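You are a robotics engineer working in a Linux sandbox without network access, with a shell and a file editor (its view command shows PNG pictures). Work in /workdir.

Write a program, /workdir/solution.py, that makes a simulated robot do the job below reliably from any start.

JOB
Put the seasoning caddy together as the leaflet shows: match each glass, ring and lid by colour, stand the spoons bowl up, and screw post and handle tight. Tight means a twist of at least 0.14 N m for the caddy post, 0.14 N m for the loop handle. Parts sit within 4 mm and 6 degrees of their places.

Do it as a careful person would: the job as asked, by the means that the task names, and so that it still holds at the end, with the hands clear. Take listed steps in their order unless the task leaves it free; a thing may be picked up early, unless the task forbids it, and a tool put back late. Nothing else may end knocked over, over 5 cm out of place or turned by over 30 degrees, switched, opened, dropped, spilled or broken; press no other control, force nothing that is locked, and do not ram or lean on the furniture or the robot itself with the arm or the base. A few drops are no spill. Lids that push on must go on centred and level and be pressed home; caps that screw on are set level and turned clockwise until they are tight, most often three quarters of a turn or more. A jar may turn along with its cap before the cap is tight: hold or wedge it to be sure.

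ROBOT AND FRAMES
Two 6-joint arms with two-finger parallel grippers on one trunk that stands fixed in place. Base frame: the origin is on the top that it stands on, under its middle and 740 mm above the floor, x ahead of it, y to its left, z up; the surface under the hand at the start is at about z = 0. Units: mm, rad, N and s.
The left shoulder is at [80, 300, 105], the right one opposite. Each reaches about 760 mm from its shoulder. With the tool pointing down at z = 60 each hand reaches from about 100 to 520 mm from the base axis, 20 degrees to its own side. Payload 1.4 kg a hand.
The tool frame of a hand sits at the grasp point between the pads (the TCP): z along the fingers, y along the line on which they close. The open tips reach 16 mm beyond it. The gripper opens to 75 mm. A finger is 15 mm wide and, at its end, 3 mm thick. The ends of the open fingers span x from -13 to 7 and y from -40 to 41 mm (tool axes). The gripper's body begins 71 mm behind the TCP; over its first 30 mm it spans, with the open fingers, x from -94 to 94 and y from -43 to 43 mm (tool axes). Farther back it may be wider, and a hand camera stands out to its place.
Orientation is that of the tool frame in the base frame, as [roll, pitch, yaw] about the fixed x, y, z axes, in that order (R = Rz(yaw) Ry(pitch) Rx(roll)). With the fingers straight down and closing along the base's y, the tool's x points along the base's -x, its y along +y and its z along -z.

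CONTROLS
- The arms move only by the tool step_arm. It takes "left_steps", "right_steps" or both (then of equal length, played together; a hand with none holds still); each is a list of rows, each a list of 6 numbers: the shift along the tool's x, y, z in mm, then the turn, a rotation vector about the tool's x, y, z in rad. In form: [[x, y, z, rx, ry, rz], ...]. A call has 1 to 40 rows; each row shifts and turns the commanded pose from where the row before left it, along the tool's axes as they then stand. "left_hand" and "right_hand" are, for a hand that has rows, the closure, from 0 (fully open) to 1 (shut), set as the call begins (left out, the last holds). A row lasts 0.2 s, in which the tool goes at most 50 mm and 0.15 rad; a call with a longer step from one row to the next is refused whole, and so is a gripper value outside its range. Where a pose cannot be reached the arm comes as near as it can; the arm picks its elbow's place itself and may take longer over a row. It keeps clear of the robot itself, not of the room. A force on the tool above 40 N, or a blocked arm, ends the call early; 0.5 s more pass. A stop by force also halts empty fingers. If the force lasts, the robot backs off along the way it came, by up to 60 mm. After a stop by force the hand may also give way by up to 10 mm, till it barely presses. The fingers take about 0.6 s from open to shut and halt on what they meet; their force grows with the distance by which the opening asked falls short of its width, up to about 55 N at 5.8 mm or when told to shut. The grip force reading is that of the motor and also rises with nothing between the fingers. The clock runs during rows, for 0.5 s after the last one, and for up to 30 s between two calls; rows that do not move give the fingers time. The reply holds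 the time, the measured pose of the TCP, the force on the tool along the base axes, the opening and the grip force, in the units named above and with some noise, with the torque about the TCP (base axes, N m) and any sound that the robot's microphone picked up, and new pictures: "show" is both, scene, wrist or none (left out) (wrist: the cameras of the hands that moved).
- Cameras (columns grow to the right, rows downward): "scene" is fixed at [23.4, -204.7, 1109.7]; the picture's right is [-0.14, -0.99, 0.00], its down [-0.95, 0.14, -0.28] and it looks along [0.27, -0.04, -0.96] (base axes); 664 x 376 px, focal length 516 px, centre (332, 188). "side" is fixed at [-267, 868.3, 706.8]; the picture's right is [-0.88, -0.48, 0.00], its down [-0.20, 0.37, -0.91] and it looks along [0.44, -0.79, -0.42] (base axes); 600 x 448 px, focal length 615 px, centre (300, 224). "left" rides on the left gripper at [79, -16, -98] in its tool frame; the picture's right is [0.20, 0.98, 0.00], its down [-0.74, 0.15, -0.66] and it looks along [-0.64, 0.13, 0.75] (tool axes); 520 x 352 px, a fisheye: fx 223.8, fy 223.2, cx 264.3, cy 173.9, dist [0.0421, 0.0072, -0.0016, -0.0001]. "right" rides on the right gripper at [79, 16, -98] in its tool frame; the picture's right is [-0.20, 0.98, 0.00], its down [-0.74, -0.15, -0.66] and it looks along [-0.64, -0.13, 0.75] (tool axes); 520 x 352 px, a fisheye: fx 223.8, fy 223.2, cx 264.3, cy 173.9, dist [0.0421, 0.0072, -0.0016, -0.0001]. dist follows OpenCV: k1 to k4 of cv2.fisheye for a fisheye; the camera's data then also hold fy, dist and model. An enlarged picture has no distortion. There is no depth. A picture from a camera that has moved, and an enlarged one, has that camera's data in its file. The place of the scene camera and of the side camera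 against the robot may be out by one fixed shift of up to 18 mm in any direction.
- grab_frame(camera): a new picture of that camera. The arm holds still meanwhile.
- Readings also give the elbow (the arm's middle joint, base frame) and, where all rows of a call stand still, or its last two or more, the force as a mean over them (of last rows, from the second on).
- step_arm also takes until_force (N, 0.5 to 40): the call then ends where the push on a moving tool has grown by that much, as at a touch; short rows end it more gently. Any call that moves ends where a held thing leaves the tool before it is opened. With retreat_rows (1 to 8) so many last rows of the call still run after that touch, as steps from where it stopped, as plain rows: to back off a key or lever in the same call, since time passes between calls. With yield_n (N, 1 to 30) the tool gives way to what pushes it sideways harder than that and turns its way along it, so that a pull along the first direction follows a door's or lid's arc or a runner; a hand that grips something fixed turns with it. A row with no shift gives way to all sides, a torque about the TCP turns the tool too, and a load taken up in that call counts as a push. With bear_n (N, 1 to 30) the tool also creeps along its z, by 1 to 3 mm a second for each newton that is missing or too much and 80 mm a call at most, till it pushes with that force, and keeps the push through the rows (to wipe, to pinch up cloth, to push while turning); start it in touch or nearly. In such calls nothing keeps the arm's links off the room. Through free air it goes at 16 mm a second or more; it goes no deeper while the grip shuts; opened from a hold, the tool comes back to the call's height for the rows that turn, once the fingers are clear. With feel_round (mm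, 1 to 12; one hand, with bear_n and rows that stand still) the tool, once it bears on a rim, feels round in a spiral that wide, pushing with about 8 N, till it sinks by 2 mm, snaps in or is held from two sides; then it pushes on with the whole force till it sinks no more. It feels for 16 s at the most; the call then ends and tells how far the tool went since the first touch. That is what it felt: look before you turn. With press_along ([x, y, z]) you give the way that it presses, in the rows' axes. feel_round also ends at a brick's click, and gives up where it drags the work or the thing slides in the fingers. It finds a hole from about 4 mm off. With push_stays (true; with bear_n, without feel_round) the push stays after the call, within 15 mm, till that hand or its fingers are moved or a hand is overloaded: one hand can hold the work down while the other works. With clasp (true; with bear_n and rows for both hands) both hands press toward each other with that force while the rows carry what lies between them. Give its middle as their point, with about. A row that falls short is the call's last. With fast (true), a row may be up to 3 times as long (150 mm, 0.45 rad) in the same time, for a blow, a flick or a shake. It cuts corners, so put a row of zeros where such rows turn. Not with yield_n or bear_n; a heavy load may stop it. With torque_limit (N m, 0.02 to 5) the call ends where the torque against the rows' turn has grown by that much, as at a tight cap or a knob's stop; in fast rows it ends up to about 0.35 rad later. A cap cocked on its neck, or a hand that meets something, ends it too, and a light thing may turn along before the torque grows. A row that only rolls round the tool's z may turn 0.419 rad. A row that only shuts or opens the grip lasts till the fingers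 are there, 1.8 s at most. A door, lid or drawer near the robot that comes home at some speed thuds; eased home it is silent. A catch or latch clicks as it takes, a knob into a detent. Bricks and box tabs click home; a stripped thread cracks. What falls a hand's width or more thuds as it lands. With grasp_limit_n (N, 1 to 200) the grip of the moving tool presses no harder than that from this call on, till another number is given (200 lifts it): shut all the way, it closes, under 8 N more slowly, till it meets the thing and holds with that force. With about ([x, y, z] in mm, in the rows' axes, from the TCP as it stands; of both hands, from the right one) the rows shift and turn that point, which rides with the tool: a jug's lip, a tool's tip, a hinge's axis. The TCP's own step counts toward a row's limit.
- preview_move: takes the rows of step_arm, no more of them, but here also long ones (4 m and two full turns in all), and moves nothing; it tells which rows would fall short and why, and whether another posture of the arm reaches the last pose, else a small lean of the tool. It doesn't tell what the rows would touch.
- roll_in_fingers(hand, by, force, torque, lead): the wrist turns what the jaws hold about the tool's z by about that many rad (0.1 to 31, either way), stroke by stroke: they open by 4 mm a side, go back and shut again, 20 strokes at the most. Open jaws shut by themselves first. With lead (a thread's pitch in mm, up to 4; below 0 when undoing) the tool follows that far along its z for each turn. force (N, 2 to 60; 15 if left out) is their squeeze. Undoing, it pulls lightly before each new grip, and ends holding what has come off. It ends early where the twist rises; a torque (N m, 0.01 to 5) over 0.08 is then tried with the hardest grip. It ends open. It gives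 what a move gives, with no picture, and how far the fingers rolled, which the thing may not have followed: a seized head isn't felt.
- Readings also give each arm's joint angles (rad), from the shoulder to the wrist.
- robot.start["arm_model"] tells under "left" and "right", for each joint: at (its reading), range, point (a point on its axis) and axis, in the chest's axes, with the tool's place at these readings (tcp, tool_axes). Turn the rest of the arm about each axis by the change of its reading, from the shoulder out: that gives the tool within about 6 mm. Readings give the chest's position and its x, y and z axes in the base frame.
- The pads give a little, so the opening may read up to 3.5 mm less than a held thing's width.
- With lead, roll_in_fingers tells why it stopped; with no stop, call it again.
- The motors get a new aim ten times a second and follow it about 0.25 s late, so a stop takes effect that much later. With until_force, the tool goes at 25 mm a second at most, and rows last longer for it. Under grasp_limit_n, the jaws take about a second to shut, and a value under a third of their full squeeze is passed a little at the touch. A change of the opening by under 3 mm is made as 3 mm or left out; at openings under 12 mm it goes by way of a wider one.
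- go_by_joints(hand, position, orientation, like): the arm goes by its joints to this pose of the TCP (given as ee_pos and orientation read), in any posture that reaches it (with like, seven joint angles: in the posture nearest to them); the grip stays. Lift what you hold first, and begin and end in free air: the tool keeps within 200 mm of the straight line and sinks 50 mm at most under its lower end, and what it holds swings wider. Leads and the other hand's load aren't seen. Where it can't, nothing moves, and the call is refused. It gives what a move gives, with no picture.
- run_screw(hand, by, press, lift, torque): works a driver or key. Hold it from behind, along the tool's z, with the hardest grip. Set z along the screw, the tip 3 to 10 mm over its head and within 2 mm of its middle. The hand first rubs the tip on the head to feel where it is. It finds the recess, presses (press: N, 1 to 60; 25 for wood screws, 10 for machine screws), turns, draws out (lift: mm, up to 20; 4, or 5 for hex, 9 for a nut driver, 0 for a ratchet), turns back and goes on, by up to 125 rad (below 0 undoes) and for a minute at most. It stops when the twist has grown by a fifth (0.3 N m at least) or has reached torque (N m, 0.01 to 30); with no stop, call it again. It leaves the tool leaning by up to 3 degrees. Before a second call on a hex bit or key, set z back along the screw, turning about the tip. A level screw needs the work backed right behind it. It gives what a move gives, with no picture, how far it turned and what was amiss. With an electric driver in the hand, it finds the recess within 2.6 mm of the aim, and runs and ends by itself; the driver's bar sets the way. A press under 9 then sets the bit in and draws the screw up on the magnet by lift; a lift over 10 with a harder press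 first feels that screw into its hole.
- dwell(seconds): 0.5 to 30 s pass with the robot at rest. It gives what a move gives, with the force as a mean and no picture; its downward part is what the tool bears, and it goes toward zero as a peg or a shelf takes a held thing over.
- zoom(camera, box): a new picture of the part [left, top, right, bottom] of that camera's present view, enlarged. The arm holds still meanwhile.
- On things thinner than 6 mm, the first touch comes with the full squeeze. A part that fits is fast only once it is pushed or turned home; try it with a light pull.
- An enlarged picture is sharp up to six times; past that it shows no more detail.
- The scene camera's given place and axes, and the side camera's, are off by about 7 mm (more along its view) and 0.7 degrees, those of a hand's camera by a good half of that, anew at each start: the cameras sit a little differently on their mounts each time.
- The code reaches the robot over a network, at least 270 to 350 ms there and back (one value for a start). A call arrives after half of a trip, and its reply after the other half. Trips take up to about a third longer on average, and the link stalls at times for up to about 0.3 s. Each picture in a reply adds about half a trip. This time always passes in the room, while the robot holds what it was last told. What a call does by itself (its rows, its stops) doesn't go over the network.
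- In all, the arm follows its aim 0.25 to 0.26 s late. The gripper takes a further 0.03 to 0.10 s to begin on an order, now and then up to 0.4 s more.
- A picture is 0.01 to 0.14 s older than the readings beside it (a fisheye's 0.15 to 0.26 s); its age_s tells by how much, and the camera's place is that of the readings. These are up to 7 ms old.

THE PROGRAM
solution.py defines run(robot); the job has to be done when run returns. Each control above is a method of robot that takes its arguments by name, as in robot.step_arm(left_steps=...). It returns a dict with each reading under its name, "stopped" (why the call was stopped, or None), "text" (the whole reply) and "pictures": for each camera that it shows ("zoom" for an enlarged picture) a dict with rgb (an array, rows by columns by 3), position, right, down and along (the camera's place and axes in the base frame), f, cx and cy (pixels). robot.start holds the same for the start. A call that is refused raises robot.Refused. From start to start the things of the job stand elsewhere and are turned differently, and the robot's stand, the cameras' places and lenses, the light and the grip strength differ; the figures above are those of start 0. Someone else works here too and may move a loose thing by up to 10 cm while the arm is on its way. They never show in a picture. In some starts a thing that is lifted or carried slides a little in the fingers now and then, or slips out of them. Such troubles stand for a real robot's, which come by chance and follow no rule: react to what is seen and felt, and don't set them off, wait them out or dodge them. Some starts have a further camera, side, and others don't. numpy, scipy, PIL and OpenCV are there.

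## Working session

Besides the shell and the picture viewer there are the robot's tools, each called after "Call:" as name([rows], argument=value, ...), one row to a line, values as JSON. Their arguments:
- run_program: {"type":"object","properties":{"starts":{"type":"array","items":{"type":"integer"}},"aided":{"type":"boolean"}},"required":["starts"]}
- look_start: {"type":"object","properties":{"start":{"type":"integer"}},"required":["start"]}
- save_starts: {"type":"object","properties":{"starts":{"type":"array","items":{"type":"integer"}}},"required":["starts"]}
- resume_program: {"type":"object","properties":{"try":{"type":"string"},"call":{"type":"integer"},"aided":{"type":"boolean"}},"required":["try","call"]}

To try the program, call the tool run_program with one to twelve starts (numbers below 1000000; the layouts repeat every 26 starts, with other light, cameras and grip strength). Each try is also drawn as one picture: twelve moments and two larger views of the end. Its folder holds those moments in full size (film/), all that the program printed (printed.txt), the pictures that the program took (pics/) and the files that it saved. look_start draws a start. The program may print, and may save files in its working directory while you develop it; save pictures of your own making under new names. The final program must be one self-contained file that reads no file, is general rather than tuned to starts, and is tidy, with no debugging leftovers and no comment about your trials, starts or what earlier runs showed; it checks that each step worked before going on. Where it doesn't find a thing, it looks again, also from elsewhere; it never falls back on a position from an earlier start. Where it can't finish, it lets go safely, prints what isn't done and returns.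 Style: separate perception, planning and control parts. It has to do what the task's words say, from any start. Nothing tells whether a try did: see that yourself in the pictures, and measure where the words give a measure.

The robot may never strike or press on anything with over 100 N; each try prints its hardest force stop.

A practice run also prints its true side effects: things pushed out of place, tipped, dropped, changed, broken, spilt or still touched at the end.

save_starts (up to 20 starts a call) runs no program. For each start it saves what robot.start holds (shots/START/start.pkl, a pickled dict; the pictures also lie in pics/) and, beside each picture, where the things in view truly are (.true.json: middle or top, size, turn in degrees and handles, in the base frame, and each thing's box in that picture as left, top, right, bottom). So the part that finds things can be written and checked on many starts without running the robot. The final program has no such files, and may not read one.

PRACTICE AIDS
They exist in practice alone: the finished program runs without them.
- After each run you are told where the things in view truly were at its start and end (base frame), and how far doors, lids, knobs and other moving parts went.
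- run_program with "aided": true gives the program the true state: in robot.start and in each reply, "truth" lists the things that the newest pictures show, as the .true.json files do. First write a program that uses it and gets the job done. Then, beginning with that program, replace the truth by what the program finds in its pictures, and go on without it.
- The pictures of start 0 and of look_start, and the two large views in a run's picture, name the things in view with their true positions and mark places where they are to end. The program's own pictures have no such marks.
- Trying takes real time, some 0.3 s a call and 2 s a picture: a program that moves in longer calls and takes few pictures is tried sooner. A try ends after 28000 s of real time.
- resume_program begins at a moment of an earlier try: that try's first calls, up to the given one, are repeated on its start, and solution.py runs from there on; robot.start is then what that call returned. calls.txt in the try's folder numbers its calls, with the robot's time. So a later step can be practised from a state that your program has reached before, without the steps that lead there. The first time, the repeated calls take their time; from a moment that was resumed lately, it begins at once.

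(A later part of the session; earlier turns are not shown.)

```bash
cd /workdir && cat src/20_shapes.py | sed -n 1,262p | grep -n -i -A12 "LEAFLET\|^def box\|^class Shape\|BASE_PLATE" | head -130; cat src/60_control.py
```

```text
146:class Shape:
147-    """A rigid part made of several solids."""
148-
149-    def __init__(self, *solids):
150-        self.solids = solids
151-        self.points = np.vstack([solid.points for solid in solids])
152-        self.materials = np.concatenate([solid.point_materials for solid in solids])
153-        self.extent = np.vstack([self.points] + [s.corners for s in solids if isinstance(s, Block)])
154-        self.centre = (self.extent.min(axis=0) + self.extent.max(axis=0)) / 2
155-        self.radius = norm(self.extent - self.centre).max() + 3
156-
157-    def cast(self, eye, rays):
158-        depth, material = np.full(len(rays), np.inf), np.full(len(rays), TABLE)
--
174:def box(length, width, height, material):
175-    return Block(list(itertools.product((-length / 2, length / 2), (-width / 2, width / 2),
176-                                        (0, height))), material)
177-
178-
179-def ring_solid(colour, place):
180-    corners = [(28.6, 24), (33, 24), (33, 36), (30.3, 36), (28.6, 34.3), (28.6, 24)]
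181-    return Lathe([(*corner, colour) for corner in corners], shift(*place))
182-
183-
184-def tube_solid(place):
185-    return Lathe([(0, 0, MIRROR), (10.5, 0, MIRROR), (10.5, 38, WHITE), (6.5, 38, WHITE),
186-                  (5, 36.3, HOLE), (5, 3, HOLE), (0, 3, HOLE)], shift(*place))
--
227:BASE_PLATE = Shape(box(78, 230, 2, HAND))
228-
229-FOOT_TOP, STUD_TOP, HUB_TOP, TUBE_TOP, RING_TOP = 16.0, 80.0, 52.0, 38.0, 36.0
230-GLASS_TOP, PLUG_DEPTH, POST_SHOULDER, POST_TOP, LOOP_CENTRE = 76.0, 7.0, 52.0, 64.0, 47.0
231-STAND_TOP, STAND_PLACE, RACK_TOP, RACK_FLOOR, TUBE_FLOOR = 12.0, 47.2, 32.0, 5.3, 4.0
232-RINGS = {"red": (33, 33), "white": (33, -33), "green": (-33, 33), "yellow": (-33, -33)}
233-TUBES = ((64, 0), (0, 64), (0, -64), (-64, 0))
234-RACK_HOLES, THREAD_PITCH, THREAD_START = (-90, -30, 30, 90), 1.25, 5.0
235-
236-FOOT = Shape(Lathe([(0, 0, WOOD), (84.8, 0, WOOD), (86.8, 2.2, WOOD), (86.8, 14.4, WOOD),
237-                    (85, FOOT_TOP, WOOD), (3.9, FOOT_TOP, MIRROR), (3.9, 68, STEEL), (3.9, 79, STEEL),
238-                    (3, STUD_TOP, STEEL), (0, STUD_TOP, STEEL)]))
239-FRAME = Shape(*(ring_solid(COLOURS[colour], place) for colour, place in RINGS.items()),
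--
261:LEAFLET = Shape(Block([(x + back, y, z) for x, z in ((0, 0), (147, 266)) for y in (-209, 209)
262-                       for back in (0, 3)], WHITE))


# ======================================================================================
# Control
# ======================================================================================

EMPTY = 2.5


class OutOfReach(Trouble):
    """The arm could not get to a pose."""


def pose_distance(first, second):
    """Distance between poses in mm, with a turn counted by its arc at the arm's length."""
    step = step_between(first, second)
    return math.hypot(norm(step[:3]), 300 * norm(step[3:]))


class Arm:
    """Drives one arm. Poses given to it are true ones; command is the pose that the motors aim
    at, in terms of the readings."""

    FRICTION_BAND = np.array([0.22, 0.55, 0.5, 0.35, 0.3, 0.3]) * DEG
    STIFFNESS = np.array([100.0, 110.0, 110.0, 18.0, 14.0, 14.0])
    STILL = [0.0] * 6

    def __init__(self, robot, world, hand):
        self.robot, self.world, self.hand = robot, world, hand
        self.tool, self.reply = world.tools[hand], robot.start
        self.command, self.load, self.grip, self.bearing = self.tool.reading, None, None, 0.0

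    @property
    def pose(self):
        return self.tool.pose

    @property
    def opening(self):
        return self.reply[f"{self.hand}_opening"]

    def _step(self, rows, command, **options):
        """Plays rows that end at this command; gives the reason if they were cut short."""
        try:
            self.reply = self.robot.step_arm(**{f"{self.hand}_steps": rows}, **options)
        except self.robot.Refused as refusal:
            raise Trouble(f"a move of the {self.hand} arm was refused: {refusal}") from refusal
        self.tool.reading = read_pose(self.reply, self.hand)
        self.world.openings[self.hand] = self.opening
        stopped = self.reply["stopped"] or ("out of reach" in self.reply["text"] and "out of reach")
        self.command = self.tool.reading if stopped else command
        return stopped

    def _drive(self, commands, may_stop=False, persist=True, **options):
        """Sends the rows that lead through these commands; tells whether a touch or twist that
        was asked for stopped them. From a joint's limit it goes on once; any other stop is trouble."""
        longest = np.array([48.0, 0.145]) * (3 if options.get("fast") else 1)
        kinematics, path = self.tool.kinematics, [self.command]
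        for command in commands:
            start = path[-1]
            step = step_between(start, kinematics.tool(kinematics.limited(command, 0.5 * DEG)))
            count = max(1, math.ceil((norm(step.reshape(2, 3)) / longest).max()))
            path += [start @ twist(step * (k + 1) / count) for k in range(count)]
        for first in range(0, len(path) - 1, 40):
            pairs = list(zip(path[first:first + 40], path[first + 1:]))
            rows = [step_between(*pair).round(5).tolist() for pair in pairs]
            stopped = self._step(rows, pairs[-1][1], **options)
            if stopped and "on the row's line" in self.reply["text"]:
                passed = [blend(*pair, share) for pair in pairs for share in np.linspace(0, 1, 9)]
                self.command = min(passed, key=lambda pose: pose_distance(pose, self.tool.reading))
            if self.load is not None and self.opening < EMPTY:
                raise Trouble(f"the {self.load.name} has slipped out of the fingers")
            if stopped == "out of reach" and persist:
                reached = np.argmin([pose_distance(pose, self.command) for pose, _ in pairs])
                return self._drive(path[first + reached + 1:], may_stop, False, **options)
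            if stopped and not (may_stop and "asked" in stopped):
                kind = OutOfReach if stopped == "out of reach" else Trouble
                raise kind(f"the {self.hand} arm was stopped: {stopped}")
            if stopped:
                return True
        return False

    def _closure(self, opening):
        return {f"{self.hand}_hand": float(np.clip(1 - opening / 75, 0, 1))}

    def _command_for(self, pose, push=0.0):
        """The command under which the springy arm rests at a pose, carrying its load, bearing down
        as it is to and pushing straight down with this much more."""
        kinematics, weight = self.tool.kinematics, self.tool.payload - (self.bearing + push) / 9.81
        joints = kinematics.joints(self.tool.reading_for(pose))
        load = kinematics.weight_torques(joints, weight) - kinematics.weight_torques(joints, 0)
        return kinematics.tool(joints - load / self.STIFFNESS)

    def _timed(self, poses, speed, steady=False):
        """Commands, one for each row, along a path; unless steady, it starts and ends gently."""
        path = [self.command] + [self._command_for(pose) for pose in poses]
        lengths = [pose_distance(*pair) + 1e-6 for pair in zip(path, path[1:])]
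        along = np.r_[0, np.cumsum(lengths)]
        count = math.ceil(along[-1] / (0.2 * speed) + 0.5)
        clock = np.arange(1, count + 1) / count
        progress = clock if steady else clock - 0.4 * np.sin(2 * math.pi * clock) / (2 * math.pi)
        places = np.interp(progress * along[-1], along, np.arange(len(path)))
        index = np.minimum(places.astype(int), len(lengths) - 1)
        return [blend(path[k], path[k + 1], place - k) for k, place in zip(index, places)]

    def _tremor(self, command, rows):
        """Commands that shake the joints less and less, which takes out their friction."""
        kinematics = self.tool.kinematics
        swings = 2.4 * (1 - np.arange(rows + 1) / rows) * (-1)**np.arange(rows + 1)
        return list(kinematics.tool(kinematics.joints(command) + np.outer(swings, self.FRICTION_BAND)))

    def follow(self, poses, speed=150.0, steady=False, **options):
        """Moves along true poses at about this speed (mm/s)."""
        return self._drive(self._timed(poses, speed, steady), **options)

    def settle(self, poses, tolerance, speed=60.0, tries=2, rows=8, **options):
        """Moves along the poses and comes to rest exactly at the last one. Where the arm rests
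        tells what it is really aiming at."""
        tip = GRIP_POINT if self.load is None else self.load.local[:3, 3]
        for attempt in range(tries):
            approach = [] if attempt else self._timed(poses, speed)
            try:
                self._drive(approach + self._tremor(self._command_for(poses[-1]), rows), **options)
            except OutOfReach:
                if pose_distance(self.pose, poses[-1]) > 20:
                    raise
                self.follow(poses[-1:], 60.0)
                return
            error = apply(self.pose, tip) - apply(poses[-1], tip)
            self.command = blend(self.command, self._command_for(self.pose), 0.8 if norm(error) > 2 else 0.6)
            if norm(error[:2]) < tolerance and abs(error[2]) < 2.5:
                break

    def lower(self, pose):
        """Goes down to a pose, ready to stop at a touch, and makes up for the arm's trailing."""
        self.follow([shift(z=-1.5) @ pose], 25.0, until_force=12)
        trailing = self.pose[2, 3] - pose[2, 3]
        if trailing > 2.5:
            self._drive([shift(z=-min(trailing, 6)) @ self.command])

    def press(self, pose, force):
        """Goes down to a pose and pushes on from there, until it meets this force."""
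        below = shift(z=-3) @ pose
        pushing = [self._command_for(below, push) for push in np.linspace(0, 6 + 1.5 * force, 8)[1:]]
        self._drive(self._timed([pose, below], 25.0) + pushing, until_force=force, may_stop=True)

    def wiggle(self, pose, radius, push):
        """Pushes down while circling round a pose, to find a hole or to free a jam."""
        share = np.linspace(0, 1, 19)
        angle, out = 6 * math.pi * share, radius * np.minimum(1, 2.5 * np.minimum(share + 0.1, 1 - share))
        self._drive([self._command_for(place @ pose, push)
                     for place in shift(out * np.cos(angle), out * np.sin(angle))])

    def bear_down(self, pose, force):
        """Leans on what the fingers hold at this pose with about this force, until relax."""
        self.bearing = force
        self.follow([pose], 80.0)

    def relax(self):
        """Stops pushing on whatever the tool is touching."""
        self.bearing = 0.0
        if pose_distance(self.command, self.tool.reading) > 4:
            self._drive([blend(self.command, self.tool.reading, share) for share in (0.5, 0.9)])

    def open(self, opening):
        self._step([self.STILL], self.command, **self._closure(opening))

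    def still_holds(self):
        """Lets the fingers go on shutting and tells whether anything is between them."""
        self.open(0.0)
        return self.opening >= EMPTY

    def close(self, force):
        """Shuts the fingers with this force and gives the width between them."""
        self._step([self.STILL], self.command, grasp_limit_n=force, **self._closure(0))
        return self.opening
```

```bash
cd /workdir && ls runs/032*; cat sp.sh; W=190 ./sp.sh 032_start52 540 760 | grep -v glass | cut -c1-190 | head -120
```

```text
runs/032_start52:
calls.txt
cases.pkl
ck_0009.pkl
ck_0021.pkl
ck_0055.pkl
ck_0071.pkl
ck_0111.pkl
ck_0131.pkl
ck_0150.pkl
ck_0169.pkl
ck_0181.pkl
ck_0217.pkl
ck_0236.pkl
ck_0256.pkl
ck_0270.pkl
ck_0305.pkl
ck_0317.pkl
ck_0354.pkl
ck_0365.pkl
ck_0407.pkl
ck_0467.pkl
ck_0582.pkl
ck_0653.pkl
ck_0735.pkl
film
film.png
log.txt
pics
printed.txt
search_0031_ringframe.pkl
search_0034_ringframe.pkl
search_0080_post.pkl
search_0083_post.pkl
search_0192_yellowglass.pkl
search_0195_yellowglass.pkl
search_0279_whitelid.pkl
search_0282_whitelid.pkl
search_0326_greenlid.pkl
search_0329_greenlid.pkl
search_0376_spoon4.pkl
search_0381_spoon4.pkl
search_0384_spoon4.pkl
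search_0437_spoon2.pkl
search_0441_spoon2.pkl
search_0444_spoon2.pkl
search_0447_spoon2.pkl
search_0448_spoon2.pkl
search_0451_spoon2.pkl
search_0452_spoon2.pkl
search_0477_spoon1.pkl
search_0477_spoon2.pkl
search_0480_spoon1.pkl
search_0527_post.pkl
search_0527_spoon1.pkl
search_0527_spoon2.pkl
search_0530_spoon1.pkl
search_0595_spoon2.pkl
search_0595_spoon4.pkl
search_0598_spoon4.pkl
search_0608_spoon4.pkl
search_0610_spoon4.pkl
search_0613_spoon4.pkl
search_0614_spoon4.pkl
search_0628_spoon2.pkl
search_0628_spoon4.pkl
search_0630_spoon2.pkl
search_0661_spoon4.pkl
search_0664_spoon4.pkl
search_0674_spoon4.pkl
search_0676_spoon4.pkl
solution.py
steps.pkl
trace.txt
v0009.jpg
v0012.jpg
v0014.jpg
v0018.jpg
v0031.jpg
v0034.jpg
v0036.jpg
v0039.jpg
v0041.jpg
v0045.jpg
v0047.jpg
v0050.jpg
v0052.jpg
v0055.jpg
v0060.jpg
v0063.jpg
v0068.jpg
v0080.jpg
v0083.jpg
v0086.jpg
v0088.jpg
v0093.jpg
v0115.jpg
v0117.jpg
v0122.jpg
v0124.jpg
v0126.jpg
v0128.jpg
v0131.jpg
v0134.jpg
v0136.jpg
v0140.jpg
v0142.jpg
v0145.jpg
v0147.jpg
v0150.jpg
v0153.jpg
v0155.jpg
v0159.jpg
v0161.jpg
v0164.jpg
v0166.jpg
v0169.jpg
v0172.jpg
v0174.jpg
v0178.jpg
v0192.jpg
v0195.jpg
v0197.jpg
v0199.jpg
v0201.jpg
v0205.jpg
v0207.jpg
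v0210.jpg
v0212.jpg
v0214.jpg
v0217.jpg
v0220.jpg
v0223.jpg
v0227.jpg
v0229.jpg
v0231.jpg
v0233.jpg
v0236.jpg
v0239.jpg
v0242.jpg
v0247.jpg
v0249.jpg
v0251.jpg
v0253.jpg
v0256.jpg
v0259.jpg
v0262.jpg
v0267.jpg
v0279.jpg
v0282.jpg
v0284.jpg
v0287.jpg
v0289.jpg
v0293.jpg
v0295.jpg
v0298.jpg
v0300.jpg
v0302.jpg
v0305.jpg
v0308.jpg
v0310.jpg
v0314.jpg
v0326.jpg
v0329.jpg
v0331.jpg
v0334.jpg
v0336.jpg
v0340.jpg
v0343.jpg
v0346.jpg
v0349.jpg
v0351.jpg
v0354.jpg
v0356.jpg
v0358.jpg
v0362.jpg
v0376.jpg
v0381.jpg
v0384.jpg
v0387.jpg
v0390.jpg
v0394.jpg
v0397.jpg
v0399.jpg
v0401.jpg
v0403.jpg
v0407.jpg
v0410.jpg
v0412.jpg
v0416.jpg
v0419.jpg
v0421.jpg
v0424.jpg
v0426.jpg
v0429.jpg
v0437.jpg
v0441.jpg
v0443.jpg
v0444.jpg
v0446.jpg
v0447.jpg
v0448.jpg
v0450.jpg
v0451.jpg
v0452.jpg
v0457.jpg
v0459.jpg
v0464.jpg
v0477.jpg
v0480.jpg
v0482.jpg
v0485.jpg
v0487.jpg
v0492.jpg
v0495.jpg
v0497.jpg
v0499.jpg
v0502.jpg
v0506.jpg
v0513.jpg
v0516.jpg
v0527.jpg
v0530.jpg
v0532.jpg
v0535.jpg
v0538.jpg
v0543.jpg
v0545.jpg
v0547.jpg
v0549.jpg
v0552.jpg
v0556.jpg
v0562.jpg
v0564.jpg
v0569.jpg
v0571.jpg
v0573.jpg
v0575.jpg
v0578.jpg
v0585.jpg
v0587.jpg
v0595.jpg
v0598.jpg
v0600.jpg
v0608.jpg
v0610.jpg
v0612.jpg
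v0613.jpg
v0614.jpg
v0619.jpg
v0628.jpg
v0630.jpg
v0632.jpg
v0635.jpg
v0637.jpg
v0642.jpg
v0644.jpg
v0646.jpg
v0648.jpg
v0650.jpg
v0653.jpg
v0661.jpg
v0664.jpg
v0666.jpg
v0674.jpg
v0676.jpg
v0678.jpg
v0681.jpg
v0683.jpg
v0688.jpg
v0691.jpg
v0693.jpg
v0696.jpg
v0699.jpg
v0701.jpg
v0703.jpg
v0705.jpg
v0709.jpg
v0712.jpg
v0714.jpg
v0719.jpg
v0721.jpg
v0723.jpg
v0725.jpg
v0727.jpg
v0729.jpg
v0732.jpg

runs/032_start55:
calls.txt
cases.pkl
ck_0009.pkl
ck_0021.pkl
ck_0064.pkl
ck_0077.pkl
ck_0112.pkl
ck_0133.pkl
ck_0146.pkl
ck_0228.pkl
ck_0243.pkl
ck_0304.pkl
ck_0320.pkl
ck_0381.pkl
ck_0403.pkl
ck_0417.pkl
ck_0458.pkl
ck_0486.pkl
ck_0516.pkl
ck_0529.pkl
ck_0563.pkl
ck_0576.pkl
ck_0622.pkl
ck_0635.pkl
ck_0672.pkl
ck_0700.pkl
ck_0725.pkl
ck_0733.pkl
film
film.png
log.txt
pics
printed.txt
search_0031_ringframe.pkl
search_0034_ringframe.pkl
search_0086_post.pkl
search_0089_post.pkl
search_0155_whiteglass.pkl
search_0158_whiteglass.pkl
search_0253_greenglass.pkl
search_0256_greenglass.pkl
search_0330_yellowglass.pkl
search_0333_yellowglass.pkl
search_0426_whitelid.pkl
search_0429_whitelid.pkl
search_0540_loophandle.pkl
search_0543_loophandle.pkl
search_0586_spoon4.pkl
search_0589_spoon4.pkl
search_0644_spoon3.pkl
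search_0647_spoon3.pkl
solution.py
steps.pkl
trace.txt
v0009.jpg
v0012.jpg
v0014.jpg
v0018.jpg
v0031.jpg
v0034.jpg
v0036.jpg
v0039.jpg
v0042.jpg
v0047.jpg
v0049.jpg
v0052.jpg
v0055.jpg
v0058.jpg
v0060.jpg
v0064.jpg
v0067.jpg
v0070.jpg
v0074.jpg
v0086.jpg
v0089.jpg
v0091.jpg
v0094.jpg
v0097.jpg
v0102.jpg
v0104.jpg
v0107.jpg
v0109.jpg
v0112.jpg
v0115.jpg
v0118.jpg
v0123.jpg
v0125.jpg
v0128.jpg
v0130.jpg
v0133.jpg
v0136.jpg
v0138.jpg
v0143.jpg
v0155.jpg
v0158.jpg
v0160.jpg
v0162.jpg
v0165.jpg
v0170.jpg
v0172.jpg
v0174.jpg
v0176.jpg
v0179.jpg
v0182.jpg
v0184.jpg
v0188.jpg
v0191.jpg
v0194.jpg
v0197.jpg
v0199.jpg
v0202.jpg
v0205.jpg
v0210.jpg
v0213.jpg
v0216.jpg
v0219.jpg
v0222.jpg
v0224.jpg
v0228.jpg
v0233.jpg
v0236.jpg
v0240.jpg
v0253.jpg
v0256.jpg
v0258.jpg
v0260.jpg
v0262.jpg
v0266.jpg
v0269.jpg
v0272.jpg
v0274.jpg
v0278.jpg
v0281.jpg
v0283.jpg
v0288.jpg
v0290.jpg
v0293.jpg
v0296.jpg
v0299.jpg
v0301.jpg
v0304.jpg
v0309.jpg
v0312.jpg
v0317.jpg
v0330.jpg
v0333.jpg
v0335.jpg
v0341.jpg
v0343.jpg
v0347.jpg
v0350.jpg
v0353.jpg
v0355.jpg
v0358.jpg
v0361.jpg
v0364.jpg
v0369.jpg
v0371.jpg
v0374.jpg
v0376.jpg
v0378.jpg
v0381.jpg
v0384.jpg
v0387.jpg
v0392.jpg
v0394.jpg
v0397.jpg
v0399.jpg
v0403.jpg
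v0406.jpg
v0409.jpg
v0414.jpg
v0426.jpg
v0429.jpg
v0431.jpg
v0434.jpg
v0437.jpg
v0443.jpg
v0445.jpg
v0448.jpg
v0450.jpg
v0452.jpg
v0454.jpg
v0458.jpg
v0461.jpg
v0465.jpg
v0470.jpg
v0472.jpg
v0475.jpg
v0477.jpg
v0480.jpg
v0482.jpg
v0486.jpg
v0491.jpg
v0493.jpg
v0497.jpg
v0499.jpg
v0501.jpg
v0504.jpg
v0507.jpg
v0510.jpg
v0512.jpg
v0516.jpg
v0519.jpg
v0522.jpg
v0526.jpg
v0540.jpg
v0543.jpg
v0545.jpg
v0547.jpg
v0549.jpg
v0553.jpg
v0555.jpg
v0558.jpg
v0560.jpg
v0563.jpg
v0567.jpg
v0569.jpg
v0573.jpg
v0586.jpg
v0589.jpg
v0591.jpg
v0594.jpg
v0596.jpg
v0601.jpg
v0603.jpg
v0605.jpg
v0608.jpg
v0611.jpg
v0614.jpg
v0617.jpg
v0619.jpg
v0622.jpg
v0625.jpg
v0628.jpg
v0632.jpg
v0644.jpg
v0647.jpg
v0649.jpg
v0652.jpg
v0654.jpg
v0658.jpg
v0660.jpg
v0662.jpg
v0665.jpg
v0667.jpg
v0669.jpg
v0672.jpg
v0675.jpg
v0678.jpg
v0682.jpg
v0684.jpg
v0686.jpg
v0689.jpg
v0692.jpg
v0694.jpg
v0696.jpg
v0700.jpg
v0703.jpg
v0706.jpg
v0710.jpg
v0712.jpg
v0714.jpg
v0717.jpg
v0719.jpg
v0721.jpg
v0725.jpg
v0728.jpg
v0730.jpg

runs/032_start60:
calls.txt
cases.pkl
ck_0007.pkl
ck_0033.pkl
ck_0049.pkl
ck_0120.pkl
ck_0142.pkl
ck_0161.pkl
ck_0174.pkl
ck_0224.pkl
ck_0239.pkl
ck_0300.pkl
ck_0350.pkl
ck_0364.pkl
ck_0395.pkl
ck_0416.pkl
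ck_0473.pkl
ck_0539.pkl
ck_0553.pkl
ck_0589.pkl
ck_0601.pkl
ck_0648.pkl
ck_0674.pkl
ck_0741.pkl
film
film.png
log.txt
pics
printed.txt
search_0056_post.pkl
search_0059_post.pkl
search_0068_post.pkl
search_0070_post.pkl
search_0079_post.pkl
search_0081_post.pkl
search_0090_post.pkl
search_0092_post.pkl
search_0101_post.pkl
search_0103_post.pkl
search_0112_post.pkl
search_0114_post.pkl
search_0181_whiteglass.pkl
search_0184_whiteglass.pkl
search_0249_greenglass.pkl
search_0252_greenglass.pkl
search_0319_yellowlid.pkl
search_0322_yellowlid.pkl
search_0371_redlid.pkl
search_0374_redlid.pkl
search_0480_greenlid.pkl
search_0484_greenlid.pkl
search_0560_spoon4.pkl
search_0563_spoon4.pkl
search_0608_spoon3.pkl
search_0611_spoon3.pkl
solution.py
steps.pkl
trace.txt
v0007.jpg
v0010.jpg
v0012.jpg
v0017.jpg
v0019.jpg
v0022.jpg
v0024.jpg
v0026.jpg
v0028.jpg
v0030.jpg
v0033.jpg
v0038.jpg
v0041.jpg
v0046.jpg
v0056.jpg
v0059.jpg
v0061.jpg
v0068.jpg
v0070.jpg
v0072.jpg
v0079.jpg
v0081.jpg
v0083.jpg
v0090.jpg
v0092.jpg
v0094.jpg
v0101.jpg
v0103.jpg
v0105.jpg
v0112.jpg
v0114.jpg
v0116.jpg
v0123.jpg
v0125.jpg
v0130.jpg
v0132.jpg
v0135.jpg
v0137.jpg
v0139.jpg
v0142.jpg
v0145.jpg
v0147.jpg
v0152.jpg
v0154.jpg
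v0156.jpg
v0158.jpg
v0161.jpg
v0164.jpg
v0166.jpg
v0171.jpg
v0181.jpg
v0184.jpg
v0186.jpg
v0188.jpg
v0190.jpg
v0194.jpg
v0197.jpg
v0200.jpg
v0202.jpg
v0205.jpg
v0208.jpg
v0211.jpg
v0215.jpg
v0217.jpg
v0219.jpg
v0221.jpg
v0224.jpg
v0229.jpg
v0232.jpg
v0236.jpg
v0249.jpg
v0252.jpg
v0254.jpg
v0256.jpg
v0258.jpg
v0262.jpg
v0264.jpg
v0267.jpg
v0269.jpg
v0272.jpg
v0278.jpg
v0281.jpg
v0286.jpg
v0289.jpg
v0292.jpg
v0294.jpg
v0296.jpg
v0300.jpg
v0305.jpg
v0307.jpg
v0311.jpg
v0319.jpg
v0322.jpg
v0324.jpg
v0327.jpg
v0330.jpg
v0334.jpg
v0336.jpg
v0339.jpg
v0342.jpg
v0345.jpg
v0347.jpg
v0350.jpg
v0353.jpg
v0356.jpg
v0361.jpg
v0371.jpg
v0374.jpg
v0376.jpg
v0379.jpg
v0381.jpg
v0386.jpg
v0388.jpg
v0390.jpg
v0392.jpg
v0395.jpg
v0398.jpg
v0401.jpg
v0406.jpg
v0408.jpg
v0411.jpg
v0413.jpg
v0416.jpg
v0419.jpg
v0423.jpg
v0431.jpg
v0434.jpg
v0440.jpg
v0448.jpg
v0451.jpg
v0461.jpg
v0464.jpg
v0466.jpg
v0470.jpg
v0480.jpg
v0484.jpg
v0489.jpg
v0491.jpg
v0495.jpg
v0498.jpg
v0501.jpg
v0504.jpg
v0507.jpg
v0509.jpg
v0511.jpg
v0514.jpg
v0517.jpg
v0522.jpg
v0525.jpg
v0528.jpg
v0531.jpg
v0534.jpg
v0536.jpg
v0539.jpg
v0543.jpg
v0546.jpg
v0550.jpg
v0560.jpg
v0563.jpg
v0565.jpg
v0568.jpg
v0571.jpg
v0576.jpg
v0578.jpg
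v0580.jpg
v0582.jpg
v0584.jpg
v0586.jpg
v0589.jpg
v0592.jpg
v0594.jpg
v0598.jpg
v0608.jpg
v0611.jpg
v0613.jpg
v0616.jpg
v0618.jpg
v0623.jpg
v0626.jpg
v0628.jpg
v0631.jpg
v0634.jpg
v0636.jpg
v0639.jpg
v0641.jpg
v0643.jpg
v0645.jpg
v0648.jpg
v0651.jpg
v0653.jpg
v0658.jpg
v0660.jpg
v0662.jpg
v0665.jpg
v0667.jpg
v0669.jpg
v0671.jpg
v0674.jpg
v0677.jpg
v0679.jpg
v0685.jpg
v0687.jpg
v0689.jpg
v0691.jpg
v0695.jpg
v0698.jpg
v0701.jpg
v0706.jpg
v0708.jpg
v0710.jpg
v0713.jpg
v0716.jpg
v0719.jpg
v0721.jpg
v0723.jpg
v0726.jpg
v0728.jpg
v0731.jpg
v0733.jpg
v0735.jpg
v0738.jpg

runs/032_start64:
calls.txt
cases.pkl
ck_0009.pkl
ck_0022.pkl
ck_0056.pkl
ck_0072.pkl
ck_0156.pkl
ck_0178.pkl
ck_0197.pkl
ck_0210.pkl
ck_0249.pkl
ck_0262.pkl
ck_0320.pkl
ck_0344.pkl
ck_0357.pkl
ck_0390.pkl
ck_0402.pkl
ck_0436.pkl
ck_0448.pkl
ck_0489.pkl
ck_0502.pkl
ck_0538.pkl
ck_0602.pkl
ck_0614.pkl
ck_0658.pkl
ck_0671.pkl
ck_0709.pkl
ck_0734.pkl
ck_0742.pkl
film
film.png
log.txt
pics
printed.txt
search_0032_ringframe.pkl
search_0034_ringframe.pkl
search_0083_post.pkl
search_0086_post.pkl
search_0089_post.pkl
search_0103_post.pkl
search_0106_post.pkl
search_0219_whiteglass.pkl
search_0222_whiteglass.pkl
search_0271_greenglass.pkl
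search_0274_greenglass.pkl
search_0366_redlid.pkl
search_0369_redlid.pkl
search_0411_whitelid.pkl
search_0414_whitelid.pkl
search_0457_greenlid.pkl
search_0460_greenlid.pkl
search_0512_loophandle.pkl
search_0515_loophandle.pkl
search_0623_spoon3.pkl
search_0626_spoon3.pkl
search_0680_spoon2.pkl
search_0683_spoon2.pkl
solution.py
steps.pkl
trace.txt
v0009.jpg
v0012.jpg
v0014.jpg
v0019.jpg
v0032.jpg
v0034.jpg
v0036.jpg
v0039.jpg
v0041.jpg
v0046.jpg
v0048.jpg
v0051.jpg
v0053.jpg
v0056.jpg
v0062.jpg
v0065.jpg
v0069.jpg
v0083.jpg
v0086.jpg
v0088.jpg
v0089.jpg
v0091.jpg
v0094.jpg
v0103.jpg
v0106.jpg
v0108.jpg
v0111.jpg
v0114.jpg
v0119.jpg
v0121.jpg
v0123.jpg
v0125.jpg
v0128.jpg
v0131.jpg
v0134.jpg
v0140.jpg
v0142.jpg
v0145.jpg
v0148.jpg
v0151.jpg
v0153.jpg
v0156.jpg
v0161.jpg
v0163.jpg
v0168.jpg
v0170.jpg
v0173.jpg
v0175.jpg
v0178.jpg
v0181.jpg
v0183.jpg
v0188.jpg
v0190.jpg
v0192.jpg
v0194.jpg
v0197.jpg
v0200.jpg
v0203.jpg
v0207.jpg
v0219.jpg
v0222.jpg
v0224.jpg
v0226.jpg
v0228.jpg
v0232.jpg
v0234.jpg
v0237.jpg
v0239.jpg
v0241.jpg
v0244.jpg
v0246.jpg
v0249.jpg
v0252.jpg
v0255.jpg
v0259.jpg
v0271.jpg
v0274.jpg
v0276.jpg
v0278.jpg
v0280.jpg
v0285.jpg
v0287.jpg
v0289.jpg
v0291.jpg
v0294.jpg
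v0297.jpg
v0303.jpg
v0305.jpg
v0309.jpg
v0312.jpg
v0315.jpg
v0317.jpg
v0320.jpg
v0326.jpg
v0329.jpg
v0334.jpg
v0336.jpg
v0339.jpg
v0341.jpg
v0344.jpg
v0347.jpg
v0349.jpg
v0354.jpg
v0366.jpg
v0369.jpg
v0371.jpg
v0374.jpg
v0376.jpg
v0381.jpg
v0383.jpg
v0385.jpg
v0387.jpg
v0390.jpg
v0393.jpg
v0395.jpg
v0399.jpg
v0411.jpg
v0414.jpg
v0416.jpg
v0419.jpg
v0421.jpg
v0426.jpg
v0428.jpg
v0431.jpg
v0433.jpg
v0436.jpg
v0439.jpg
v0441.jpg
v0445.jpg
v0457.jpg
v0460.jpg
v0462.jpg
v0465.jpg
v0467.jpg
v0471.jpg
v0474.jpg
v0477.jpg
v0479.jpg
v0482.jpg
v0484.jpg
v0486.jpg
v0489.jpg
v0493.jpg
v0495.jpg
v0499.jpg
v0512.jpg
v0515.jpg
v0517.jpg
v0521.jpg
v0524.jpg
v0528.jpg
v0530.jpg
v0533.jpg
v0535.jpg
v0538.jpg
v0541.jpg
v0543.jpg
v0547.jpg
v0550.jpg
v0552.jpg
v0555.jpg
v0558.jpg
v0560.jpg
v0562.jpg
v0564.jpg
v0567.jpg
v0569.jpg
v0572.jpg
v0574.jpg
v0576.jpg
v0579.jpg
v0581.jpg
v0584.jpg
v0586.jpg
v0588.jpg
v0591.jpg
v0594.jpg
v0596.jpg
v0598.jpg
v0602.jpg
v0605.jpg
v0607.jpg
v0611.jpg
v0623.jpg
v0626.jpg
v0628.jpg
v0631.jpg
v0633.jpg
v0637.jpg
v0640.jpg
v0642.jpg
v0645.jpg
v0648.jpg
v0651.jpg
v0653.jpg
v0655.jpg
v0658.jpg
v0661.jpg
v0663.jpg
v0668.jpg
v0680.jpg
v0683.jpg
v0685.jpg
v0688.jpg
v0690.jpg
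v0695.jpg
v0697.jpg
v0699.jpg
v0702.jpg
v0704.jpg
v0706.jpg
v0709.jpg
v0712.jpg
v0714.jpg
v0719.jpg
v0722.jpg
v0724.jpg
v0727.jpg
v0729.jpg
v0731.jpg
v0734.jpg
v0737.jpg
v0739.jpg
#!/bin/bash
# sp.sh run from_call to_call: spoon lines of a log
awk -v a=$2 -v b=$3 '{ if (match($0,/\[[0-9]+\] /)) n=substr($0,RSTART+1,RLENGTH-3)+0; else if (match($0,/at call [0-9]+/)) n=substr($0,RSTART+8,RLENGTH-8)+0; if (n>=a && n<=b) print }' runs/$1/log.txt | grep -v -E "measure (left|right|scene) (foot|.* lid|spoon rack|ring frame|stand|leaflet): (ok|hid)|the force on the tool changed|^offset|^width|^grip error|SOUND" | sed -E 's/ +/ /g; s/\[ /[/g; s/ \]/]/g; s/measure //; s/ok q/q/; s/ c \[.* a \[[^]]*\]//; s/q ([0-9.]+ ){5,}/q … /' | cut -c1-${W:-150} | uniq -c | sed -E 's/^ +1 //'
 [543] right spoon 1: hid q 0.00 d [-0. -0. 0.] [0. -0. 0.] m0 slant 91.5 T[180 144 84] y4 t90 err[3.2 3. 2.6]
 [545] right spoon 1: hid q 0.00 d [0. -0. 0.] [-0. -0. 0.] m0 slant 89.7 T[225 119 24] y1 t88 err[2.9 1.9 1.4]
 [547] right spoon 1: hid q 0.00 d [-0. 0. 0.] [-0. -0. -0.] m0 slant 90.0 T[226 118 6] y1 t90 err[2.5 2.3 1.4]
 [549] right spoon 1: hid q 0.00 d [0. 0. -0.] [-0. 0. -0.] m0 slant 90.0 T[226 118 7] y1 t90 err[2.8 2.4 0.8]
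WIGGLE 2.5
 [552] right spoon 1: hid q 0.00 d [0. -0. -0.] [-0. -0. -0.] m0 slant 89.6 T[226 119 5] y1 t90 err[2.3 2.5 0.9]
 [556] right spoon 1: q 0.83 d [2.2 -3. -2.3] [0.7 -0.9 0.4] m8 slant 90.3 T[230 120 4] y0 t90 err[0.5 -0.1 3.7]
pick spoon 1 left [0 0 52] 8.7 -91 20 5.2
 [562] left spoon 1: q 0.83 d [-0.4 0.1 -0.1] [0.2 0.1 2.2] m1 slant 90.4 T[230 120 4] y0 t90 err[0.1 -0.1 3.5]
 [564] left spoon 1: q 0.70 0.86 d [-0.8 0.6 1.3] [1. 0.2 11.3] m2 slant 91.4 T[230 120 4] y0 t90 err[-0.5 0.9 3.3]
 [569] left spoon 1: q 0.81 d [-0.4 -1.1 -3.] [-3. -0. 0.3] m6 slant 89.3 T[227 120 81] y0 t90 err[-0.1 1.8 1.9]
 [571] left spoon 1: q 0.77 d [0.2 -0.3 -0.4] [-0.1 -0.2 -0.1] m2 slant 89.3 T[231 118 29] y5 t90 err[-0.4 0.7 1.9]
 [573] left spoon 1: q 0.85 d [0. -0.1 -1.5] [-1.3 0.1 0.3] m4 slant 88.9 T[229 120 6] y6 t89 err[-0.1 -0.4 1.3]
 [575] left spoon 1: q 0.84 d [0.1 -0.1 -0.1] [0.1 0. 0.1] m0 slant 89.4 T[229 121 4] y6 t90 err[0.2 -0.2 1.9]
 [578] left spoon 1: q 0.84 d [-0.3 0.3 -0.2] [0.2 0.1 2.] m1 slant 89.5 T[229 121 4] y6 t90 err[0.4 -0.2 1.9]
FAILED the spoon 1 could not be fitted
== checkpoint 13 spoon 4 at call 582, clock 1508.7, real 2879
pick spoon 4 right [0 0 36] 8.7 326 -5 17.5
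 [585] right spoon 4: q 0.79 d [-0.6 1.6 3.] [3.6 1.6 -4.4] m14 slant 46.5 T[378 -218 38] y129 t51 err[-1.8 -2.6 0.4]
 [587] right spoon 4: NO q 0.41 0.43 d [-0.2 -0.9 0.4] [0.6 -0.1 -3.2] m2 slant 46.5 T[378 -218 38] y129 t51 err[-1.8 -2.6 0.4]
Trouble: the spoon 4 is not seen where it should be.
 [595] scene post: q 0.81 d [0.2 0.3 0.6] [-0.1 1. 0.] m0 slant 89.8 T[300 -33 11] y-8 t90 err[-2.5 -1. -1.3]
 [595] scene spoon 1: q 0.97 d [-1. -1.3 -1.4] [-0.9 -0.5 0.2] m2 slant 89.2 T[229 121 4] y6 t90 err[0.5 -1.4 1.4]
 [595] search scene spoon 2: q … d [36.5 30.4 6.5] [34.7 8.9 -1.9] m9 slant 10.5 T[369 -196 78] y48 t0 err[-3.6 -25.8 -3.2]
 [595] search scene spoon 4: q … d [29.6 -5.7 8.7] [18.1 14.2 -3.2] m4 slant 22.8 T[314 -123 78] y35 t0 err[9.6 -0.8 13.4]
 [598] search right spoon 4: q … d [-15.9 -9.3 -0.1] [-0.9 0.1 7.5] m14 slant 0.3 T[314 -123 78] y35 t0 err[1.8 -0.7 -4.3]
 [600] right spoon 4: q 0.72 0.73 d [-4.5 -0.1 3.9] [-0.8 1.2 1.2] m5 slant 0.5 T[314 -123 78] y35 t0 err[-2.5 -3.4 -4.3]
Trouble: no hand can take the spoon 4 where it seems to be.
 [608] scene post: q 0.79 d [-0.2 0.1 0.6] [-0.2 0.3 -0.] m0 slant 89.7 T[300 -33 11] y-8 t90 err[-2.3 -1.1 -1.2]
 [608] scene spoon 1: q 0.98 d [-0.3 -0.5 -0.2] [-0.6 -0.6 0.5] m0 slant 89.1 T[229 121 4] y6 t90 err[0.5 -1.6 1.2]
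 [608] scene spoon 2: q 0.95 d [-2.1 -6.4 -2.1] [-3. -2.2 -0.9] m1 slant 9.0 T[369 -196 78] y48 t0 err[-4.1 -28.4 -5.4]
 [608] search scene spoon 4: q … d [22.2 6.2 -26.1] [-2. 14.6 2.1] m34 slant 23.7 T[314 -123 78] y35 t0 err[1.1 -7.1 11.1]
 [610] search right spoon 4: q … d [-0.1 -3. 1.8] [0.7 -1.4 0.1] m1 slant 90.2 T[229 121 4] y6 t90 err[206. 49.2 -0.1]
 [612] right spoon 4: NO q 0.16 0.16 d [-3.1 6.8 0.3] [0.6 -6.2 -0.6] m4 slant 90.2 T[229 121 4] y6 t90 err[206. 49.2 -0.1]
 [613] search right spoon 4: no candidates
 [613] right spoon 4: NO q 0.13 0.18 d [-5. 8.1 -0.5] [0. -5.1 -0.3] m5 slant 90.2 T[229 121 4] y6 t90 err[206. 49.2 -0.1]
 [614] search right spoon 4: NO q … d [-1.8 7.3 0.5] [0.2 3.5 0.1] m1 slant 90.2 T[229 121 4] y6 t90 err[206. 49.2 -0.1]
 [619] left spoon 4: q 0.71 0.70 d [5. 9.7 -2.6] [-0.7 1.5 -0.1] m5 slant 89.7 T[229 121 4] y6 t90 err[210.8 56.5 -0.7]
Trouble: no hand can take the spoon 2 where it seems to be.
 [628] scene post: q 0.81 d [-0.2 -0.1 0.6] [-0.1 0.2 -0.] m0 slant 89.7 T[300 -33 11] y-8 t90 err[-2.6 -0.9 -1.2]
 [628] scene spoon 1: q 0.97 d [-0.1 -0.2 -0.5] [-0.7 -0.5 0.3] m0 slant 88.9 T[229 121 4] y6 t90 err[-0.2 -1.7 1.5]
 [628] scene spoon 4: NO q 0.06 0.00 d [-1. 2.5 -0.1] [0.1 1.3 -0.] m1 slant 89.7 T[229 121 4] y6 t90 err[210.8 56.4 -0.7]
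 [628] search scene spoon 2: q … d [30.6 -7.8 3.] [-3.1 -16.7 -1.7] m15 slant 16.3 T[369 -196 78] y48 t0 err[-25.5 -22.6 78.3]
 [628] search scene spoon 4: NO q … d [-1.7 0.6 -14.9] [0.3 -0. -4.3] m7 slant 89.7 T[229 121 4] y6 t90 err[210.8 56.4 -0.7]
 [630] search right spoon 2: q … d [-3.9 15.9 -7.] [6.1 -7.3 10.6] m8 slant 10.2 T[369 -196 78] y48 t0 err[7.9 1.2 -16.8]
 [632] right spoon 2: q 0.43 0.65 d [-12.1 -7.7 11.1] [2.3 3.4 18.9] m10 slant 8.5 T[369 -196 78] y48 t0 err[-2.1 -2.2 -6.6]
pick spoon 2 right [0 0 65] 8.7 42 25 23.0
 [635] right spoon 2: q 0.86 d [1.2 -3. -3.3] [-2.9 3.1 -1.6] m20 slant 4.8 T[369 -196 78] y48 t0 err[-4.6 0.5 -11.1]
 [637] right spoon 2: q 0.58 0.00 d [0.4 -0.1 0.3] [0.1 -0.1 0.1] m0 slant 4.8 T[369 -196 78] y48 t0 err[-4.2 -0.1 -11.]
 [642] right spoon 2: hid q 0.00 d [-0. 0. -0.] [0. 0. -0.] m0 slant 3.5 T[365 -196 155] y50 t1 err[-0.6 -0.6 -9.9]
DISPLAY [-8.29 -122.38 110.66]
 [644] right spoon 2: q 0.78 d [-4.9 -4.1 1.] [0.6 5.3 -0.] m12 slant 4.3 T[286 -376 197] y56 t4 err[-3. 2.9 -7.6]
 [653] right spoon 2: q 0.70 0.70 d [-1.6 -0.3 -0.2] [1. -0.2 10.3] m1 slant 1.6 T[295 -251 78] y56 t0 err[-2.7 -0.5 -1.1]
== checkpoint 14 spoon 4 at call 653, clock 1707.5, real 3250
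 [661] scene post: q 0.81 d [-0.1 -0.1 0.5] [-0.1 0.1 -0.] m0 slant 89.7 T[300 -33 11] y-8 t90 err[-2.8 -0.8 -1.1]
 [661] scene spoon 1: q 0.97 d [-0.2 -0.1 -0.2] [-0.7 -0.4 0.4] m0 slant 88.9 T[229 121 4] y6 t90 err[-0.6 -1.6 1.5]
 [661] search scene spoon 4: q … d [3.1 9. -2.3] [10.6 -6.1 1.6] m4 slant 12.0 T[295 -251 78] y56 t0 err[55.4 32.5 39.8]
 [664] search right spoon 4: q … d [12.2 9.4 -7.7] [0.5 12.9 -12.2] m5 slant 12.9 T[314 -123 78] y35 t0 err[-0.3 -0.1 -1.2]
 [666] right spoon 4: q 0.73 0.75 d [-13.9 -8.8 5.2] [-0.1 -12.2 -10.8] m4 slant 2.5 T[314 -123 78] y35 t0 err[-2.4 -3.2 -0.5]
Trouble: no hand can take the spoon 4 where it seems to be.
 [674] scene post: q 0.81 d [-0.2 -0. 0.7] [-0.1 0.1 -0.] m0 slant 89.6 T[300 -33 11] y-8 t90 err[-2.9 -0.8 -1.1]
 [674] scene spoon 1: q 0.98 d [-0.1 -0.1 -0.1] [-0.5 -0.4 0.3] m0 slant 88.8 T[229 121 4] y6 t90 err[-0.6 -1.7 1.4]
 [674] search scene spoon 4: q … d [20.7 -5.2 5.6] [-11.3 14.5 -3.8] m4 slant 18.3 T[378 -219 38] y140 t51 err[-4.9 -9.7 31.4]
 [676] search right spoon 4: q … d [5.2 3.4 -9.8] [-9.6 7.9 0.] m3 slant 46.3 T[378 -219 38] y140 t51 err[16. -5.8 -23.9]
 [678] right spoon 4: q 0.93 d [-23.6 -0.4 24.8] [5.4 -2.6 -13.3] m10 slant 51.0 T[378 -219 38] y140 t51 err[-3.8 -3.9 0.4]
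pick spoon 4 right [0 0 36] 8.7 322 0 17.5
 [681] right spoon 4: q 0.76 0.75 d [-1.7 0.6 -1.2] [-1. -0.5 1.6] m2 slant 50.6 T[378 -219 38] y140 t51 err[-4.2 -4.3 -0.3]
 [683] right spoon 4: q 0.60 0.63 d [0.7 0.1 -0.1] [0.9 1.1 1.] m0 slant 50.4 T[378 -219 38] y140 t51 err[-4.2 -4.1 -0.4]
 [688] right spoon 4: hid q 0.00 d [0. 0. 0.] [-0. -0. 0.] m0 slant 49.7 T[375 -220 113] y143 t51 err[-2.6 -5.4 -0.7]
DISPLAY [-0. 0. 110.]
 [691] right spoon 4: hid q 0.00 d [0. -0. -0.] [-0. 0. 0.] m0 slant 1.0 T[235 -174 189] y-20 t2 err[1.3 -5.7 -1.2]
 [709] right spoon 4: q 0.52 0.76 d [-0.9 1. -0.1] [-7.5 -5.4 -62.4] m5 slant 8.6 T[241 -177 78] y-18 t0 err[-11.5 1.1 -0.5]
pick spoon 4 right [0 0 65] 8.7 -10 40 10.5
 [712] right spoon 4: q 0.49 0.66 d [1.5 -1.1 3.5] [0.5 5.9 -28.5] m3 slant 4.3 T[241 -177 78] y-18 t0 err[-7.3 0.1 6.1]
 [714] right spoon 4: q 0.71 0.72 d [-0.5 1.8 -3.5] [0.2 4.1 1.] m3 slant 1.3 T[241 -177 78] y-18 t0 err[-3.4 -1. 2.4]
 [719] right spoon 4: hid q 0.00 d [0. 0. -0.] [-0. -0. -0.] m0 slant 3.9 T[248 -166 157] y-21 t5 err[-2. -1.3 3.5]
DISPLAY [-37.78 9.76 110.51]
 [721] right spoon 4: hid q 0.00 d [0. 0. -0.] [-0. 0. 0.] m0 slant 1.3 T[203 -168 187] y6 t1 err[-1.1 -1.1 3.2]
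 [732] right spoon 4: q 0.54 0.57 d [-0.7 -0. 3.8] [-0.1 -2.1 15.7] m3 slant 0.9 T[240 -178 78] y6 t0 err[-1.7 -0.8 0.4]
== checkpoint end at call 735, clock 1926.2, real 3652
real time 3652
```

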